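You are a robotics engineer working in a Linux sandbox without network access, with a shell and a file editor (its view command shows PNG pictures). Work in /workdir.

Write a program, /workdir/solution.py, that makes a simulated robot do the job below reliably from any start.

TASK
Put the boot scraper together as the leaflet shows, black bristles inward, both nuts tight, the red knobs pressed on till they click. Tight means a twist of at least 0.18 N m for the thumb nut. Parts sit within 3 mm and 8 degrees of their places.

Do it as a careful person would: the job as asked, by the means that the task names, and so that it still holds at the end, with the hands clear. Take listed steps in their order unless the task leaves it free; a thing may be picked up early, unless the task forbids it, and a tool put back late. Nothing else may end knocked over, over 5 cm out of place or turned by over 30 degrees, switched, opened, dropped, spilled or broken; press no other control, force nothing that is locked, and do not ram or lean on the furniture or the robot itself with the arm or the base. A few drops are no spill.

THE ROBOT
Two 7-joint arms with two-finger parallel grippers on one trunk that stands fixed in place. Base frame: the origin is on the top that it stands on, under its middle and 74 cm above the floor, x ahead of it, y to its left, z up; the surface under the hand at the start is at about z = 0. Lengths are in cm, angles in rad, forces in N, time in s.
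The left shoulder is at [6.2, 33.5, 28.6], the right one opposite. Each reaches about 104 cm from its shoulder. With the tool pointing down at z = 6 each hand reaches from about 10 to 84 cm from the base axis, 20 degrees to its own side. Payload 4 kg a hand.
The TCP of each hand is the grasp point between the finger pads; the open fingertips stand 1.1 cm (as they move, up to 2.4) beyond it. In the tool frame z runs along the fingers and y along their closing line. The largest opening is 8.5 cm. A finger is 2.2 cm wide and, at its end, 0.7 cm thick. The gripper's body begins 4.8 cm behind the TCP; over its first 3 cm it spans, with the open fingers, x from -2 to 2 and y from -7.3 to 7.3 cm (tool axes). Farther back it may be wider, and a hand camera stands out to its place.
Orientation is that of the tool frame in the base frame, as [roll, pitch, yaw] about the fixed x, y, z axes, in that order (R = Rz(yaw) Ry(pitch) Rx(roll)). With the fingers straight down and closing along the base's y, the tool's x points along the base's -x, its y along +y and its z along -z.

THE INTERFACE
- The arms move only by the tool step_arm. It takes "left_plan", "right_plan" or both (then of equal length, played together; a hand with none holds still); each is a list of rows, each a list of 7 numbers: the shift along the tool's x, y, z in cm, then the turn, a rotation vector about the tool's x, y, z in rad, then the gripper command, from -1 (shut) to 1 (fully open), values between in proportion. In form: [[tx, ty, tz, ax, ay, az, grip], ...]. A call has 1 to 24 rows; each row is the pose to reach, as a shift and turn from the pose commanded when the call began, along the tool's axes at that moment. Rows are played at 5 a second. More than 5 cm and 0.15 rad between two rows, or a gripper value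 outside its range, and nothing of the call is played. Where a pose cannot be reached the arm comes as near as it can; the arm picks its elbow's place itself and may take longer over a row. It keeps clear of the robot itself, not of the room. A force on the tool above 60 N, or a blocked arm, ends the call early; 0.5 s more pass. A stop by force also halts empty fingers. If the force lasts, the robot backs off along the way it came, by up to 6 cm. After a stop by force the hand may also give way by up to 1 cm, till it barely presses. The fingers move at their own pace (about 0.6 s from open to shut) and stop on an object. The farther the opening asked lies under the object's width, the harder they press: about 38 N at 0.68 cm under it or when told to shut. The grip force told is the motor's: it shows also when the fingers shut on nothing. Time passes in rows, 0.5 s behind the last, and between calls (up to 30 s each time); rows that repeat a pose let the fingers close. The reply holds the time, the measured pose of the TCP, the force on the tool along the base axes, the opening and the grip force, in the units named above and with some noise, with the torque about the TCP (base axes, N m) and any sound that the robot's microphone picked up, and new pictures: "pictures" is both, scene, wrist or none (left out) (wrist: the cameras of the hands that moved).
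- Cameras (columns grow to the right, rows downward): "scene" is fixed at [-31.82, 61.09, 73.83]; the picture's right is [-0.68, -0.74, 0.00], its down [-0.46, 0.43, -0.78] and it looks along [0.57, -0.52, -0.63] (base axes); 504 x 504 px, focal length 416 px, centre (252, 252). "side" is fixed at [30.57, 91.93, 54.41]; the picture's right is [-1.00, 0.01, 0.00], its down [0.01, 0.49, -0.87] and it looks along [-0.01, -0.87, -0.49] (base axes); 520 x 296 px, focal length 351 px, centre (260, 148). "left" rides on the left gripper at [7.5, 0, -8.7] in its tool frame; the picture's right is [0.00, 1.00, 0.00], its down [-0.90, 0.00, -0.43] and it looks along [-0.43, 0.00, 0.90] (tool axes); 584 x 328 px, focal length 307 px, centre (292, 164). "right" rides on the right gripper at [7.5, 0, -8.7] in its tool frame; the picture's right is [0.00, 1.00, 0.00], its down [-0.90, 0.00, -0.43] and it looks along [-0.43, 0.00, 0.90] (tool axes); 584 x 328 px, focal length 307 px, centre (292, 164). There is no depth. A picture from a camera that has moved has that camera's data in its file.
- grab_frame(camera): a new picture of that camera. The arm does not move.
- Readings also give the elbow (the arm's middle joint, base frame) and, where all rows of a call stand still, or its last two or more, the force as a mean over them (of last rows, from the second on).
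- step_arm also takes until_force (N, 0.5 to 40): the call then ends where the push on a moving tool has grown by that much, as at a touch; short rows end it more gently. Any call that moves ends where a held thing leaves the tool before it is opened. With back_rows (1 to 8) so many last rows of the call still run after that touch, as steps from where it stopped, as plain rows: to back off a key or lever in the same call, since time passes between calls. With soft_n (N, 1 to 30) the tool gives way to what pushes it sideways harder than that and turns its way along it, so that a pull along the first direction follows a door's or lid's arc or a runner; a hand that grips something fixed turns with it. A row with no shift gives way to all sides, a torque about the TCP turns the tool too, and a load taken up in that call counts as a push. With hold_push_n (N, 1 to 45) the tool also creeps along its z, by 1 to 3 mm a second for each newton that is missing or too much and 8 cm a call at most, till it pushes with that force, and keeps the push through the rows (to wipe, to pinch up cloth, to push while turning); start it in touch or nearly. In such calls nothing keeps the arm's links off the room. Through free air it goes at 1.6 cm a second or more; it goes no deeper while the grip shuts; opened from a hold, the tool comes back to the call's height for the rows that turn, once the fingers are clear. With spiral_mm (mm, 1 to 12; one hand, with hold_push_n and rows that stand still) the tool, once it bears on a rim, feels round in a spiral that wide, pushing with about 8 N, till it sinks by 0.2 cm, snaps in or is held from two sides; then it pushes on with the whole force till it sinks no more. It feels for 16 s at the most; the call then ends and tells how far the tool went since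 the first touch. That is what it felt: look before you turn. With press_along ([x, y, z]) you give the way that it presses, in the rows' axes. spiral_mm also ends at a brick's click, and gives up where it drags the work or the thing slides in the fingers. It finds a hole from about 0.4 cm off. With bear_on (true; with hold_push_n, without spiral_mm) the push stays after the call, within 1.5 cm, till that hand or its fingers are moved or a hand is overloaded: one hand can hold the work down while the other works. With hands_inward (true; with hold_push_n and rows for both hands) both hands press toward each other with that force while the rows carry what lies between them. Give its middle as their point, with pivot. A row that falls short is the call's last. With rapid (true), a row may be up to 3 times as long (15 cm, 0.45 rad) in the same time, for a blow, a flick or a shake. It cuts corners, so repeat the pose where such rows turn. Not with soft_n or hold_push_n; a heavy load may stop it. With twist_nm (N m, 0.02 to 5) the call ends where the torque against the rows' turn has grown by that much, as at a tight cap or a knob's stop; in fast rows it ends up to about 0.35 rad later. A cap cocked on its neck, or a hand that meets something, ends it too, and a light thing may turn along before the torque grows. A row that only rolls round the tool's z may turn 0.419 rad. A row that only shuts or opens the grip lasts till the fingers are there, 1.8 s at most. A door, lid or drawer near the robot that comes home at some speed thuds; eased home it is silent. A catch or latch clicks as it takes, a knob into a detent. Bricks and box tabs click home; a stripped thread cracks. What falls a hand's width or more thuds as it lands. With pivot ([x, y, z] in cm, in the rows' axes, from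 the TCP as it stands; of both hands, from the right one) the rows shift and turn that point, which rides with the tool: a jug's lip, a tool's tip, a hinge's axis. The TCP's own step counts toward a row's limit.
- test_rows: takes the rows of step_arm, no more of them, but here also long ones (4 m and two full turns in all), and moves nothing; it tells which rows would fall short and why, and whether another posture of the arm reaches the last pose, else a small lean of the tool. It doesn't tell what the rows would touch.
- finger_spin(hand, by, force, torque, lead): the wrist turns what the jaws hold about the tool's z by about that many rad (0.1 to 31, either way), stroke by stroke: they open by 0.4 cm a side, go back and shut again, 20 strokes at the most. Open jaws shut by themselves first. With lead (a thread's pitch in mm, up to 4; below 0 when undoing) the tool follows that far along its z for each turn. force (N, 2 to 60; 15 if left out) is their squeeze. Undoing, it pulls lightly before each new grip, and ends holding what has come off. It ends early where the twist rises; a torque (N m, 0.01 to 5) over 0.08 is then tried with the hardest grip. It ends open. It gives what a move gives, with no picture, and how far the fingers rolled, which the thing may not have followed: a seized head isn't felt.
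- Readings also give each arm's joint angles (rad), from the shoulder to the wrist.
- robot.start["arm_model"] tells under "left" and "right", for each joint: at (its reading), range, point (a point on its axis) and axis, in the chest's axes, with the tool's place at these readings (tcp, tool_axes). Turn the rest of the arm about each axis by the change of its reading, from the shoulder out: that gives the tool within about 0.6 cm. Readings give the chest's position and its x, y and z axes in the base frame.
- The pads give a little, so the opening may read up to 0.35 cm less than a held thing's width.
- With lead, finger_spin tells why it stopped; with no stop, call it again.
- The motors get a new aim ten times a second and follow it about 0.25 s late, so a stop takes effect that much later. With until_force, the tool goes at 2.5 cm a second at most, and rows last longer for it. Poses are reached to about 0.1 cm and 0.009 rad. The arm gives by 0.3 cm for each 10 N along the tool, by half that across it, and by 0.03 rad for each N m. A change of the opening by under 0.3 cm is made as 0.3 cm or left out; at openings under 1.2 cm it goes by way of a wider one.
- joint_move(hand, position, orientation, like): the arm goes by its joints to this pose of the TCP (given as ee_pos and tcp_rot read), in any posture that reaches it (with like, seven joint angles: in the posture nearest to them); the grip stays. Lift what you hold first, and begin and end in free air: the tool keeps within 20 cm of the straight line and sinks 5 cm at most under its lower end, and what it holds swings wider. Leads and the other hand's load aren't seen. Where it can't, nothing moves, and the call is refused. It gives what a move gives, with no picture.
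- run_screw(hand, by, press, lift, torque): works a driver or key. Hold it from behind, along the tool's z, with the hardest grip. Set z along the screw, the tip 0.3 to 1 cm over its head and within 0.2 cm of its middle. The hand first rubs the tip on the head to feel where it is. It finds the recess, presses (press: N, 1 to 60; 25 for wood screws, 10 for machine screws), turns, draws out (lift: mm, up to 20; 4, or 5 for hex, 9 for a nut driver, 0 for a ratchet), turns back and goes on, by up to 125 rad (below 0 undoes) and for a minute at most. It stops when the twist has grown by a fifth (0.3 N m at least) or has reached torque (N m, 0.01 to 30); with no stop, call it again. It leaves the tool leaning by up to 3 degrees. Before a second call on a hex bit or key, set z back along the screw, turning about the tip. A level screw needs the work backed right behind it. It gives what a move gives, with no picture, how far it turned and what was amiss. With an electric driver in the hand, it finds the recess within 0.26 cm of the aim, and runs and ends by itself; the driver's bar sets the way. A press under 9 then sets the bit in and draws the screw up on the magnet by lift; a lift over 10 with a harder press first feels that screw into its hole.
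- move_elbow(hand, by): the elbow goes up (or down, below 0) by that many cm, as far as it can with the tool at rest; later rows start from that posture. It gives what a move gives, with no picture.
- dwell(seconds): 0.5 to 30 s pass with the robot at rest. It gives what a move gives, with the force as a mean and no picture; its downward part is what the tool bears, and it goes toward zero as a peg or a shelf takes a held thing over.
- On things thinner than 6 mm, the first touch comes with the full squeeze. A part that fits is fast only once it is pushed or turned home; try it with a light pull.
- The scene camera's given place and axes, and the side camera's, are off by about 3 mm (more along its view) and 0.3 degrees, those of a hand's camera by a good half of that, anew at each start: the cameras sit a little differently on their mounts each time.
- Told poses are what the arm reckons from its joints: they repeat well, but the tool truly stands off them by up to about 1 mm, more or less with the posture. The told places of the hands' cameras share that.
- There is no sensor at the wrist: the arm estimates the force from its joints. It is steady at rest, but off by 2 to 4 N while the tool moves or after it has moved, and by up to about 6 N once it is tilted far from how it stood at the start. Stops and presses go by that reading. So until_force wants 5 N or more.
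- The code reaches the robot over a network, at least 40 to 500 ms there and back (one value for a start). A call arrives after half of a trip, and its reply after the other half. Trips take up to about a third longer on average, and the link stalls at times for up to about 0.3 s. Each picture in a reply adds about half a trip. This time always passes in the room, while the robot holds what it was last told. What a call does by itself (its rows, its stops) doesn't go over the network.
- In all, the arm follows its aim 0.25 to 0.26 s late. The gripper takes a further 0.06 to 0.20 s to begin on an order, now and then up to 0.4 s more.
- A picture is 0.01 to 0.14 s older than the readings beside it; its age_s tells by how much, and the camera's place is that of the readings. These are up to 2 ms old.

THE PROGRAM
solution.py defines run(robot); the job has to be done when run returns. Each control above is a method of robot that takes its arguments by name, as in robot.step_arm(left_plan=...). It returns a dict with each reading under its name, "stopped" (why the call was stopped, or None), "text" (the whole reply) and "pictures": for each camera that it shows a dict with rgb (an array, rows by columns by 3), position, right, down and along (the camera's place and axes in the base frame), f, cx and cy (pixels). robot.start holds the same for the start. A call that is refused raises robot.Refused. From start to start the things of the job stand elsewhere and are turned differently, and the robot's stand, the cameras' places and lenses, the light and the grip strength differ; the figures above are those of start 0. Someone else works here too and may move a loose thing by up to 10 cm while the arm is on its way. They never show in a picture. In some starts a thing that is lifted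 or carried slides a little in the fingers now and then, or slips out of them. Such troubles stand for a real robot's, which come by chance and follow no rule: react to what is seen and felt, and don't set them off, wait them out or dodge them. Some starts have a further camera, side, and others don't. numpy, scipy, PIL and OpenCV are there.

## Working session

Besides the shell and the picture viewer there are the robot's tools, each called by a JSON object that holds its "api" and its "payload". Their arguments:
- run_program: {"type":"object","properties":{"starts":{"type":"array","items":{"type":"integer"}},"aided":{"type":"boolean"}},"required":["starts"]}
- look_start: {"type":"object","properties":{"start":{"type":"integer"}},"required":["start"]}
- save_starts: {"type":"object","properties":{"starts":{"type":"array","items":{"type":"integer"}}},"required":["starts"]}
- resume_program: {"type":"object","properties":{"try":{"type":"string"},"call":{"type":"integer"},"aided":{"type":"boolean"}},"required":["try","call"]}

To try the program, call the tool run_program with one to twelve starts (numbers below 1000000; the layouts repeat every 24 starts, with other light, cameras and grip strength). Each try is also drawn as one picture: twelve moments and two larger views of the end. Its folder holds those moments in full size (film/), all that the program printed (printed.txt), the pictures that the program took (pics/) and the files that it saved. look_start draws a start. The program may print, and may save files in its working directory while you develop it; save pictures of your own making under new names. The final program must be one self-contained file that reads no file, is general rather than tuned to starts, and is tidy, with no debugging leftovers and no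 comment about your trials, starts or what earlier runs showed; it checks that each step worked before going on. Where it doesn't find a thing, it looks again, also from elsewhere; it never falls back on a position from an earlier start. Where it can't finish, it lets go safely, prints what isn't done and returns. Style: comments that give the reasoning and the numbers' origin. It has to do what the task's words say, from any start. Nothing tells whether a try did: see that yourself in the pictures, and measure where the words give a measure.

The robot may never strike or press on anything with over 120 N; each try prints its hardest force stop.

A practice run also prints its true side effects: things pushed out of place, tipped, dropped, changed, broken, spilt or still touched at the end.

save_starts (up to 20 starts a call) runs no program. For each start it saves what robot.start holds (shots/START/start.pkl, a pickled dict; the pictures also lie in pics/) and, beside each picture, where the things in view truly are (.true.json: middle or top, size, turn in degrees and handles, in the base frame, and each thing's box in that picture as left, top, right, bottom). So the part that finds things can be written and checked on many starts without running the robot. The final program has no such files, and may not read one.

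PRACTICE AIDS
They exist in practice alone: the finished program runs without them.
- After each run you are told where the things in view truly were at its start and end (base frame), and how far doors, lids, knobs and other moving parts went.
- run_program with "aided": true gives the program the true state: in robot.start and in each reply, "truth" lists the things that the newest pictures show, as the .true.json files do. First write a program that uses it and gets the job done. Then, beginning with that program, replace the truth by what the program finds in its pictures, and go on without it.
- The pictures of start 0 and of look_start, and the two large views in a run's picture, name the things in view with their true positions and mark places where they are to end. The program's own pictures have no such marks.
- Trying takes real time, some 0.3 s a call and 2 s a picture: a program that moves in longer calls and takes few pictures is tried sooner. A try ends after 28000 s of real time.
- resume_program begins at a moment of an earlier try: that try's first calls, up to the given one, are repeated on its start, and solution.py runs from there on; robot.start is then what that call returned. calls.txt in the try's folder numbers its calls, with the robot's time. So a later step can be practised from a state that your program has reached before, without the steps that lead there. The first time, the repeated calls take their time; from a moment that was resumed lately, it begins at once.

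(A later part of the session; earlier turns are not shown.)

```bash
cd /workdir && sed -n 25,70p runs/010_start4/printed.txt | cut -c1-220; sed -n 378,392p runs/014_start14/log.txt | cut -c1-250; grep -n "knob" runs/014_start14/log.txt | head -30 | cut -c1-200; cat dev/e7.py | head -60
```

```text
  fine err [0.02  0.05  0.061] [ 0.    -0.    -0.001]
 down t=584.2 left [33.99, 13.29, 18.05] [3.14, 0.001, -0.527] F [-3.1, 1.4, -0.3] M [-0.13, -0.04, 0.03] gap 2.56 46.1 stop stopped in row 7 (left hand): the force on the tool changed 
   above seat [-0.01   0.09   0.881]
   TEXT ["stopped in row 7 (left hand): the force on the tool changed by as much as was asked; the commanded pose now lies on the row's line, as far along as the tool got"]
   truth [([34.0, 13.2, 16.2], 16.0, 1), ([18.5, -26.1, 2.3], 91.0, 0)]
   TEXT []
 t=586.9 left [33.96, 13.28, 17.33] [3.14, 0.0, -0.527] F [-5.1, 4.0, 10.3] M [-0.35, 0.0, -0.02] gap 2.56 45.8 stop 
   above seat [-0.04   0.08   0.161]
   truth [([34.0, 13.2, 15.5], 16.0, 0), ([18.5, -26.1, 2.3], 91.0, 0)]
   TEXT []
 t=589.8 left [33.97, 13.27, 17.32] [3.14, -0.002, -0.527] F [-7.1, 5.4, 19.6] M [-0.31, 0.04, -0.04] gap 2.56 45.9 stop 
   above seat [-0.03   0.07   0.151]
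   truth [([34.1, 13.2, 15.5], 16.0, 0), ([18.5, -26.1, 2.3], 91.0, 0)]
   TEXT []
 t=592.8 left [34.04, 13.22, 17.08] [3.14, -0.006, -0.527] F [-8.4, 5.5, 28.1] M [-0.41, 0.04, 0.03] gap 2.56 45.4 stop 
   above seat [ 0.04   0.02  -0.089]
   truth [([34.1, 13.2, 15.5], 13.0, 0), ([18.5, -26.1, 2.3], 91.0, 0)]
   TEXT ['heard: snap']
 t=595.8 left [34.21, 13.13, 16.2] [3.14, -0.011, -0.527] F [-9.0, 4.5, 37.0] M [-0.19, -0.02, 0.01] gap 2.56 46.0 stop 
   above seat [ 0.21  -0.07  -0.969]
   truth [([34.0, 13.2, 15.4], 7.0, 0), ([18.5, -26.1, 2.3], 91.0, 0)]
   truth [([34.0, 13.2, 15.4], 7.0, 0), ([18.5, -26.1, 2.3], 91.0, 0)]
real 195.46488761901855 sim 127.19999999999999
 559.4       step_ r 6 {} [42.28  0.94  6.87] F [-1.3 -0.4 -0.1] Mz -0.15 gap 2.56 
 562.1       step_ r 8 {'twist_nm': 0.4} [42.29  1.03  6.85] F [0.2 1.2 3.2] Mz 0.01 gap 2.56 
 565.7       step_ r 5 {} [42.28  0.94  6.59] F [-2.1 -3.1  0.8] Mz -0.1 gap 2.56 
 568.3       step_ r 8 {'twist_nm': 0.4} [42.29  1.08  6.56] F [-2.5 -1.3  0.2] Mz 0.02 gap 2.56 stopped in row 8 (right hand): the torque grew by the amount asked; the commanded pose is now the measured one
 571.5       step_ r 5 {} [42.32  0.96  6.71] F [ 0.4 -2.7 -0.4] Mz 0.0 gap 2.59 
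 574.4       step_ r 8 {'twist_nm': 0.4} [42.24  1.02  6.69] F [ 0.1 -0.4  0.1] Mz -0.08 gap 2.59 stopped in row 8 (right hand): the torque grew by the amount asked; the commanded pose is now the measured one
 575.8       step_ r 2 {} [42.2   1.04  6.68] F [-0.8 -0.6  0. ] Mz -0.06 gap 3.20 
 577.1       step_ r 3 {} [42.36  1.01  6.72] F [-2.4 -0.6 -0.6] Mz -0.22 gap 3.20 
 580.3       step_ r 6 {'until_force': 20} [42.25  0.99 12.71] F [-0.7 -0.1 -0.8] Mz -0.36 gap 3.20 
 580.3     view 060_tighten
 580.3    base_in -> [-0.2  -0.09 -0.1  -0.15  0.42  0.21] cpu 0.0
 580.3    sits: ev [202. 203. 205. 203.] True [ 0.06 -0.05  0.09  0.    0.   -0.  ]
 580.3    sits -> True err [ 0.03  0.06 -0.  ] tilt 0/0 cpu 0.1
 580.3    tighten ->  cpu 0.7
 580.3 examine thumb nut at [-19.1 -35.6   0.8] tilt 4
696:1065.2 examine red knob at [-22.2 -23.5   1. ] tilt 179
702:1073.3    examine -> red knob at [-21.9 -23.5   1. ] tilt 178 err [-0.02 -0.01 -0.08] tilt 178/180 cpu 0.8
703:1073.3 take red knob right slant 47 open +1.4 hold [-1.5  0.  -0.6]
723:1111.0 examine red knob at [-16.1 -40.8   2.1] tilt 2
730:1122.6    examine -> red knob at [-16.1 -40.6   2.2] tilt 3 err [-0.02  0.   -0.07] tilt 3/0 cpu 0.9
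731:1122.6 take red knob left slant 13 open +1.4 hold [-0.5   0.    3.16]
772:1171.1    press SETBACK no hand reaches the red knob
788:1193.3    press SETBACK no hand reaches the red knob
805:1217.9    press SETBACK no hand reaches the red knob
822:1242.3    press SETBACK no hand reaches the red knob
def run(robot):
    x=X(robot); B=np.array([34,1,0.]); h='left'; x.g[h]=-1
    def at(tp,R,g): return np.array(tp,float)-R[:,2]*tip(g)
    def st(rows,**kw): x.last=robot.step_arm(left_plan=[[float(a) for a in r] for r in rows],**kw); return x.last
    def look(n):
        st([[0,0,0,0,0,0,x.g[h]]],pictures='wrist'); things(x,n)
    R=T(180); q=at(B+[8.4,0,3.7+0.65],R,2.6)
    st([[0,0,0,0,0,0,-1]]*8,hold_push_n=8); extra(x); x.show(h); print('   above seat',x.pose(h)[0]-q); look('thumb nut')
    p=x.pose(h)[0]
    st([[0,0,0,0,0,a,-1] for a in (.25,.5)],hold_push_n=6); x.show(h);
    G=lambda w:w/8.5*2-1
    for i in range(45):
        x.g[h]=G(3.0); st([[0,0,0,0,0,0,G(3.0)]]); 
        x.move(h,[p[0],p[1],q[2]+0.1],T(180+28),turn=0.14); m0=x.last['left_moment'][2]
        st([[0,0,0,0,0,0,-1]]); m1=x.last['left_moment'][2]; gf=x.last['left_finger_force']; x.g[h]=-1
        y0=x.last['left_tcp_rot'][2]
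        st([[0,0,0,0,0,a,-1] for a in np.linspace(0,0.98,7)[1:]],twist_nm=0.3)
        L=x.last; print(i,'t',L['time'],'Mz',m0,m1,L['left_moment'][2],'F',L['left_ft_force'],'turned %.2f'%(y0-L['left_tcp_rot'][2]),gf,L['left_finger_gap'],L['stopped'] and L['stopped'][:90])
        stop=L['stopped']
        if i%4==0 or stop: look('thumb nut')
        if stop:
            x.last=robot.dwell(seconds=1); x.show(h,'dwell'); things(x,'clamp bar')
            for k in range(8):
                st([[0,0,0,0,0,0.03,-1],[0,0,0,0,0,0.06,-1],[0,0,0,0,0,0.06,-1],[0,0,0,0,0,0.06,-1]],pictures='wrist'); x.show(h,'more'); things(x,'thumb nut'); extra(x)
            x.grip(h,3.0,3); x.show(h,'open')
            break
```

```bash
cd /workdir && grep -l "turned" runs/*/printed.txt; f=$(grep -l "turned" runs/*/printed.txt | tail -1); tail -45 $f | cut -c1-230; for r in 014_start14 014_start3 014_start4 013_start3 013_start4; do echo $r; grep -B3 -A1 "torque grew" runs/$r/log.txt | cut -c1-150; done
```

```text
runs/005_start4/printed.txt
runs/009_start4/printed.txt
runs/010_start4/printed.txt
runs/011_start0/printed.txt
runs/011_start14/printed.txt
runs/011_start2/printed.txt
runs/011_start22/printed.txt
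  setback no clear way for the left arm
  setback no clear way for the left arm
  setback no clear way for the left arm
  setback no clear way for the left arm
  setback no clear way for the left arm
  setback no clear way for the left arm
  setback no clear way for the left arm
  setback no clear way for the left arm
  setback no clear way for the left arm
  setback no clear way for the left arm
  setback no clear way for the left arm
  setback no clear way for the left arm
  setback no clear way for the left arm
  setback no clear way for the left arm
  setback no clear way for the left arm
  setback no clear way for the left arm
knob left cost 10.5 plan 0.0s t=28.4 dt=3.2 dq=0.57 q err [-0.02  0.   -0.03 -0.    0.03 -0.01 -0.02] p err [ 0.02 -0.07  0.06]
  setback no clear way for the left arm
  setback no clear way for the left arm
  setback no clear way for the left arm
  setback no clear way for the left arm
  setback no clear way for the left arm
  setback no clear way for the left arm
  setback no clear way for the left arm
  setback no clear way for the left arm
  setback no clear way for the left arm
  setback no clear way for the left arm
  setback no clear way for the left arm
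  setback no clear way for the left arm
  setback no clear way for the left arm
  setback no clear way for the left arm
  setback no clear way for the left arm
  setback no clear way for the left arm
clamp left cost 7.8 plan 0.1s t=33.9 dt=5.5 dq=0.53 q err [-0.01 -0.01 -0.02  0.01  0.01  0.   -0.  ] p err [-0.01 -0.1  -0.04]
clamp left cost 8.1 plan 0.1s t=36.3 dt=2.4 dq=0.47 q err [-0.01 -0.02 -0.02  0.02  0.02 -0.01 -0.02] p err [ 0.05 -0.11  0.01]
sole left cost 7.3 plan 0.1s t=39.3 dt=3.0 dq=0.72 q err [-0.    0.   -0.   -0.    0.01  0.   -0.01] p err [-0.03 -0.12 -0.01]
sole left cost 7.3 plan 0.1s t=43.1 dt=3.8 dq=0.71 q err [-0.04  0.   -0.04 -0.    0.01  0.   -0.01] p err [ 0.03 -0.   -0.02]
left (14, 28, 3) left hand would fall short: row 1 (row 1: joint 4 at its end (1 is at the shoulder); short by 14.0 cm and 0.82 rad; no clear posture reaches the last pose from here; it does with the tool turned by [0.0, 0.524, 0.
left (14, -28, 3) left hand would fall short: row 1 (row 1: the arm would meet the robot's body; short by 6.8 cm and 0.332 rad; no clear posture reaches the last pose from here; it does with the tool turned by [-0.262, 0.0, 0.0] r
left (10, -7, 3) every row is in reach
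left (90, 0, 3) left hand would fall short: row 1 (row 1: joint 4 at its end (1 is at the shoulder); short by 18.5 cm and 0.384 rad; no clear posture reaches the last pose from here)
right (14, 28, 3) right hand would fall short: row 1 (row 1: the arm would meet the other arm; short by 5.7 cm and 0.07 rad; no clear posture reaches the last pose from here; it does with the tool turned by [0.262, 0.0, 0.0] rad a
right (14, -28, 3) right hand would fall short: row 1 (row 1: joint 4 at its end (1 is at the shoulder); short by 19.7 cm and 0.419 rad; no clear posture reaches the last pose from here; it does with the tool turned by [-0.367, 0.
right (10, -7, 3) right hand would fall short: row 1 (row 1: the arm would meet the robot's body; short by 34.3 cm and 0.541 rad; no clear posture reaches the last pose from here; it does with the tool turned by [0.0, 0.262, 0.0] 
right (90, 0, 3) right hand would fall short: row 1 (row 1: joint 4 at its end (1 is at the shoulder); short by 20.7 cm and 0.227 rad; no clear posture reaches the last pose from here)
014_start14
 559.4       step_ r 6 {} [42.28  0.94  6.87] F [-1.3 -0.4 -0.1] Mz -0.15 gap 2.56 
 562.1       step_ r 8 {'twist_nm': 0.4} [42.29  1.03  6.85] F [0.2 1.2 3.2] Mz 0.01 gap 2.56 
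 565.7       step_ r 5 {} [42.28  0.94  6.59] F [-2.1 -3.1  0.8] Mz -0.1 gap 2.56 
 568.3       step_ r 8 {'twist_nm': 0.4} [42.29  1.08  6.56] F [-2.5 -1.3  0.2] Mz 0.02 gap 2.56 stopped in row 8 (right hand): the torque grew by the
 571.5       step_ r 5 {} [42.32  0.96  6.71] F [ 0.4 -2.7 -0.4] Mz 0.0 gap 2.59 
 574.4       step_ r 8 {'twist_nm': 0.4} [42.24  1.02  6.69] F [ 0.1 -0.4  0.1] Mz -0.08 gap 2.59 stopped in row 8 (right hand): the torque grew by th
 575.8       step_ r 2 {} [42.2   1.04  6.68] F [-0.8 -0.6  0. ] Mz -0.06 gap 3.20 
--
 829.3       step_ l 5 {} [25.68  1.03  6.59] F [ 0.9 -2.3 -1. ] Mz 0.07 gap 2.62 
 831.6       step_ l 8 {'twist_nm': 0.4} [25.66  0.99  6.57] F [ 0.5 -4.9  0.3] Mz 0.23 gap 2.59 
 835.3       step_ l 5 {} [25.59  0.96  6.76] F [ 0.9 -3.9 -0.2] Mz 0.02 gap 2.62 
 837.8       step_ l 8 {'twist_nm': 0.4} [25.56  1.01  6.71] F [-2.4 -0.1  0.4] Mz 0.05 gap 2.56 stopped in row 7 (left hand): the torque grew by the 
 840.6       step_ l 5 {} [25.68  1.03  6.7 ] F [-0.5  0.4  0.3] Mz 0.21 gap 2.69 
 841.9       step_ l 8 {'twist_nm': 0.4} [25.73  1.02  6.68] F [-0.8  1.2 -0.7] Mz -0.06 gap 2.59 stopped in row 4 (left hand): the torque grew by the
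 843.2       step_ l 2 {} [25.73  1.02  6.68] F [-0.8 -0.3 -0.7] Mz -0.04 gap 3.20 
014_start3
014_start4
 485.5       step_ l 6 {} [42.35  1.03  7.07] F [ 0.2 -0.6  1. ] Mz -0.04 gap 2.69 
 487.7       step_ l 8 {'twist_nm': 0.4} [42.34  1.07  7.09] F [-2.8  1.3  6.7] Mz -0.14 gap 2.69 
 491.0       step_ l 5 {} [42.41  1.05  6.16] F [-1.4  1.7  0.1] Mz -0.24 gap 2.69 
 492.3       step_ l 8 {'twist_nm': 0.4} [42.4   1.05  6.16] F [-1.2  3.   0.8] Mz 0.04 gap 2.69 stopped in row 3 (left hand): the torque grew by the 
 492.3    REFUSED step_arm row 2 steps farther than a row can; nothing moved
013_start3
013_start4
```

```bash
cd /workdir && grep -n "Mz\|more\|dwell\|truth" runs/009_start4/printed.txt | tail -40 | cut -c1-230; ls runs/014_start14 | grep -v pkl; tail -5 runs/014_start14/printed.txt | cut -c1-600; sed -n 1,5p runs/014_start14/calls.txt
```

```text
34:22 t 371.6 Mz -0.11 -0.09 0.05 F [-1.6, 1.4, 0.8] turned 0.98 45.8 2.64 None
35:23 t 377.7 Mz -0.08 -0.09 -0.12 F [0.7, 1.7, 1.3] turned 0.98 45.5 2.69 None
36:24 t 383.6 Mz -0.11 -0.09 -0.09 F [-0.2, 2.6, 0.2] turned 0.98 45.9 2.59 None
37:   truth [([42.4, 1.0, 4.7], -99.0, 0), ([16.0, -30.7, 1.2], -9.0, 52)]
38:25 t 390.8 Mz -0.04 -0.1 -0.08 F [0.1, 3.0, 1.8] turned 0.98 45.6 2.69 None
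39:26 t 396.9 Mz -0.14 -0.12 -0.16 F [1.4, 1.5, 0.6] turned 0.99 45.9 2.59 None
40:27 t 403.0 Mz 0.02 0.02 -0.09 F [-1.4, 1.0, 1.2] turned 0.98 45.8 2.69 None
41:28 t 409.1 Mz -0.03 -0.01 -0.14 F [1.0, 2.7, 0.6] turned 0.98 46.1 2.59 None
42:   truth [([42.4, 1.0, 4.6], 41.0, 0), ([16.0, -30.7, 1.2], -9.0, 52)]
43:29 t 415.9 Mz -0.09 -0.08 -0.06 F [-1.7, 0.9, 1.1] turned 0.98 45.7 2.69 None
44:30 t 422.5 Mz -0.04 0.0 -0.08 F [-0.4, 1.8, 0.3] turned 0.98 45.9 2.59 None
45:31 t 429.1 Mz -0.03 -0.04 -0.19 F [-1.9, 0.6, 0.1] turned 0.98 46.0 2.69 None
46:32 t 435.7 Mz -0.1 -0.06 -0.06 F [-0.4, 1.2, 0.7] turned 0.99 45.6 2.64 None
47:   truth [([42.4, 1.0, 4.6], -179.0, 0), ([16.0, -30.7, 1.2], -9.0, 52)]
48:33 t 442.6 Mz -0.09 -0.1 -0.09 F [-0.5, 1.0, 1.2] turned 0.98 45.4 2.64 None
49:34 t 448.7 Mz -0.05 -0.08 0.01 F [-0.3, 2.4, 0.3] turned 0.98 46.2 2.69 None
50:35 t 454.8 Mz -0.08 0.02 -0.12 F [-1.5, 1.7, 1.4] turned 0.98 45.6 2.59 None
51:36 t 461.3 Mz -0.05 -0.07 -0.02 F [1.3, 1.3, 1.2] turned 0.98 45.6 2.69 None
52:   truth [([42.4, 1.0, 4.5], -46.0, 0), ([16.0, -30.7, 1.2], -10.0, 52)]
53:37 t 468.2 Mz 0.06 0.06 -0.17 F [-1.5, 1.8, 1.2] turned 0.99 45.5 2.56 None
54:38 t 473.7 Mz -0.2 -0.22 -0.3 F [0.0, 1.6, 0.2] turned 0.31 45.6 2.69 stopped in row 3 (left hand): the torque grew by the amount asked; the commanded pose is n
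55:   truth [([42.4, 1.0, 4.5], -123.0, 0), ([16.0, -30.7, 1.2], -10.0, 52)]
56:dwell t=476.3 left [42.34, 1.04, 6.8] [3.14, 0.0, 0.188] F [-0.6, 2.3, 0.0] M [-0.54, -0.08, 0.1] gap 2.69 45.7 stop 
57:   truth [([26.1, 1.0, 4.9], -91.0, 2), ([41.9, 1.0, 4.9], 90.0, 0)]
58:more t=477.7 left [42.34, 1.05, 6.79] [3.14, 0.0, 0.134] F [-0.1, 2.3, -0.3] M [-0.61, 0.01, 0.12] gap 2.69 46.0 stop 
59:   truth [([42.4, 1.0, 4.5], -125.0, 0), ([16.0, -30.7, 1.2], -10.0, 52)]
61:more t=479.2 left [42.34, 1.05, 6.79] [3.141, 0.0, 0.077] F [-0.5, 2.5, -0.2] M [-0.42, -0.05, 0.3] gap 2.69 46.7 stop 
62:   truth [([42.4, 1.0, 4.5], -128.0, 0), ([16.0, -30.7, 1.2], -10.0, 52)]
64:more t=480.7 left [42.37, 1.05, 6.79] [3.141, 0.0, 0.01] F [-0.3, 0.4, -0.5] M [-0.21, -0.17, 0.18] gap 2.69 45.8 stop 
65:   truth [([42.4, 1.0, 4.5], -128.0, 0), ([16.0, -30.7, 1.2], -10.0, 51)]
67:more t=482.1 left [42.36, 1.05, 6.78] [3.141, 0.0, -0.049] F [-0.3, 1.6, 1.6] M [-0.16, -0.09, 0.24] gap 2.69 45.8 stop 
68:   truth [([42.4, 1.0, 4.5], -128.0, 0), ([16.0, -30.7, 1.2], -10.0, 51)]
70:more t=483.6 left [42.35, 1.05, 6.78] [-3.14, -0.002, -0.108] F [1.9, 0.5, -0.1] M [0.02, 0.16, -0.07] gap 2.69 45.7 stop 
71:   truth [([42.4, 1.0, 4.5], -129.0, 0), ([16.0, -30.7, 1.2], -10.0, 51)]
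73:more t=485.1 left [42.37, 1.05, 6.78] [-3.14, -0.002, -0.171] F [0.0, 0.0, 0.5] M [0.14, -0.05, -0.04] gap 2.69 46.2 stop 
74:   truth [([42.4, 1.0, 4.5], -129.0, 0), ([16.0, -30.7, 1.2], -10.0, 51)]
76:more t=486.6 left [42.35, 1.05, 6.77] [-3.14, -0.002, -0.239] F [0.4, 0.0, 0.0] M [-0.07, -0.07, -0.32] gap 2.64 46.1 stop 
77:   truth [([42.4, 1.0, 4.5], -129.0, 0), ([16.0, -30.7, 1.2], -10.0, 51)]
79:more t=488.1 left [42.35, 1.05, 6.77] [-3.138, -0.002, -0.298] F [-0.1, 0.4, -0.3] M [-0.27, -0.04, -0.38] gap 2.59 45.8 stop 
80:   truth [([42.4, 1.0, 4.5], -129.0, 0), ([16.0, -30.7, 1.2], -10.0, 51)]
calls.txt
film
film.png
log.txt
pics
printed.txt
solution.py
Setback: no hand reaches the red knob
Setback: no hand reaches the red knob
Setback: no hand reaches the red knob
left: 2
sim 1246 real 1684
1 8.7 s joint_move
2 11.2 s joint_move
3 11.4 s grab_frame
4 14.0 s joint_move
5 14.2 s grab_frame
```

```bash
cd /workdir && sed -n 1,24p runs/010_start4/printed.txt | cut -c1-260; sed -n 1,22p dev/e8.py; sed -n 80,100p runs/009_start4/printed.txt | cut -c1-200
```

```text
1 0.3 Mz 0.01 -0.2 turned 0.02 2.56 True [-125.0]
1 0.4 Mz -0.11 -0.33 turned 0.05 2.56 True [-127.0]
1 0.55 Mz -0.15 -0.18 turned 0.14 2.59 True [-131.0]
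1 0.8 Mz -0.04 -0.07 turned 0.70 2.64 False [-136.0]
-1 0.15 Mz -0.22 -0.05 turned 0.00 2.64 True [-136.0]
-1 0.22 Mz -0.19 -0.42 turned -0.69 2.59 False [-127.0]
-1 0.3 Mz 0.15 0.26 turned -0.09 2.56 True [-123.0]
-1 0.45 Mz 0.21 -0.06 turned -0.70 2.56 False [-88.0]
1 0.45 Mz -0.05 -0.27 turned 0.65 2.56 True [-125.0]
real 100.51961040496826 sim 53.400000000000034
ik [ 1.142  0.699 -0.     0.995  0.     1.448  0.428]
 got [1.129, 0.7, -0.031, 0.991, 0.024, 1.45, 0.417] None 534.6
  fine err [0.04  0.08  0.069] [ 0.002 -0.     0.001]
grasp side t=539.7 left [30.24, -19.92, 4.74] [3.142, 0.002, -1.57] F [-0.3, 1.8, 0.4] M [-0.14, -0.08, -0.02] gap 5.2 45.7 stop 
  fine err [ 0.02  -0.05  -0.061] [-0.008 -0.005  0.002]
  fine err [0.    0.04  0.039] [ 0.002 -0.005 -0.008]
 down t=552.6 left [36.56, -9.81, 10.95] [3.14, 0.004, 3.136] F [-0.1, 1.2, 0.7] M [-0.24, 0.0, 0.06] gap 5.2 45.2 stop stopped in row 23 (left hand): the force on the tool changed
   above seat [0.06  0.09  0.109]
   truth [([34.1, -9.8, 9.1], 90.0, 0), ([32.4, -39.7, 2.9], -15.0, 0), ([40.3, -25.9, 2.9], -77.0, 0), ([48.1, -36.0, 2.9], -87.0, 0)]
ik [ 1.307  1.133 -0.     0.164  0.     1.845 -0.784]
 got [1.306, 1.129, 0.0, 0.173, 0.002, 1.84, -0.782] None 567.7
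  fine err [-0.05   0.    -0.009] [-0.004  0.     0.009]
grasp knob t=573.0 left [23.77, -32.99, 4.05] [3.138, -0.002, -0.515] F [-0.3, 1.7, -0.1] M [-0.21, -0.13, -0.11] gap 2.56 45.8 stop 
  fine err [ 0.02  -0.04  -0.039] [ 0.001  0.002 -0.001]
def run(robot):
    x=X(robot); B=np.array([34,1,0.]); h='left'; x.g[h]=-1; t0=time.time(); s0=x.last['time']
    def at(tp,R,g): return np.array(tp,float)-R[:,2]*tip(g)
    def st(rows,**kw): x.last=robot.step_arm(left_plan=[[float(a) for a in r] for r in rows],**kw); return x.last
    def look(n):
        st([[0,0,0,0,0,0,x.g[h]]],pictures='wrist'); things(x,n)
    p=x.pose(h)[0]; G=lambda w:w/8.5*2-1
    for sg,tw in [(1,.3),(1,.4),(1,.55),(1,.8),(-1,.15),(-1,.22),(-1,.3),(-1,.45),(1,.45)]:
        x.g[h]=G(3.0); st([[0,0,0,0,0,0,G(3.0)]]); x.move(h,p,T(180+20*sg))
        st([[0,0,0,0,0,0,-1]]); x.g[h]=-1; y0=x.last['left_tcp_rot'][2]; m1=x.last['left_moment'][2]
        st([[0,0,0,0,0,a*sg,-1] for a in np.linspace(0,0.7,13)[1:]],twist_nm=tw,pictures='wrist')
        L=x.last; print(sg,tw,'Mz',m1,L['left_moment'][2],'turned %.2f'%(y0-L['left_tcp_rot'][2]),L['left_finger_gap'],bool(L['stopped']),[t['yaw'] for t in L['truth'] if t['name']=='thumb nut'][:1]); extra(x) if 'sound' in L['text'] else 0
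    x.grip(h,3.0,1); x.move(h,p,T(180))
    print('real',time.time()-t0,'sim',x.last['time']-s0)
    # side brush at (30.2,-22.5), bristles to -x, hole at x=31.5
    R=T(90); x.move(h,p+[0,0,20]); x.grip(h,7.0)
    p=at([30.2,-22.5+2.5,1.2+1.4],R,5.2)
    goto(x,h,p+[0,0,6],R,26); x.snap(h,'side_pre'); fine(x,h,p,R,1); x.grip(h,0,5); x.show(h,'grasp side')
    x.move(h,p+[0,0,17],R); x.snap(h,'side_lift')
    R2=Rz(-90*D)@R; q=B+[0,-12.2,7.4]+Rz(-90*D)@(p-[31.5,-22.5,1.2])
    x.move(h,q+[0,0,10],R2); fine(x,h,q+[0.12,0.1,8.6],R2); x.snap(h,'side_over')
    down(x,h,9,8,0.4); print('   above seat',x.pose(h)[0]-q); x.snap(h,'side_touch')
   truth [([42.4, 1.0, 4.5], -129.0, 0), ([16.0, -30.7, 1.2], -10.0, 51)]
   TEXT []
open t=489.8 left [42.35, 1.06, 6.85] [3.138, -0.004, -0.295] F [0.1, 0.8, -0.2] M [-0.12, -0.05, -0.05] gap 3.01 0.1 stop 
```

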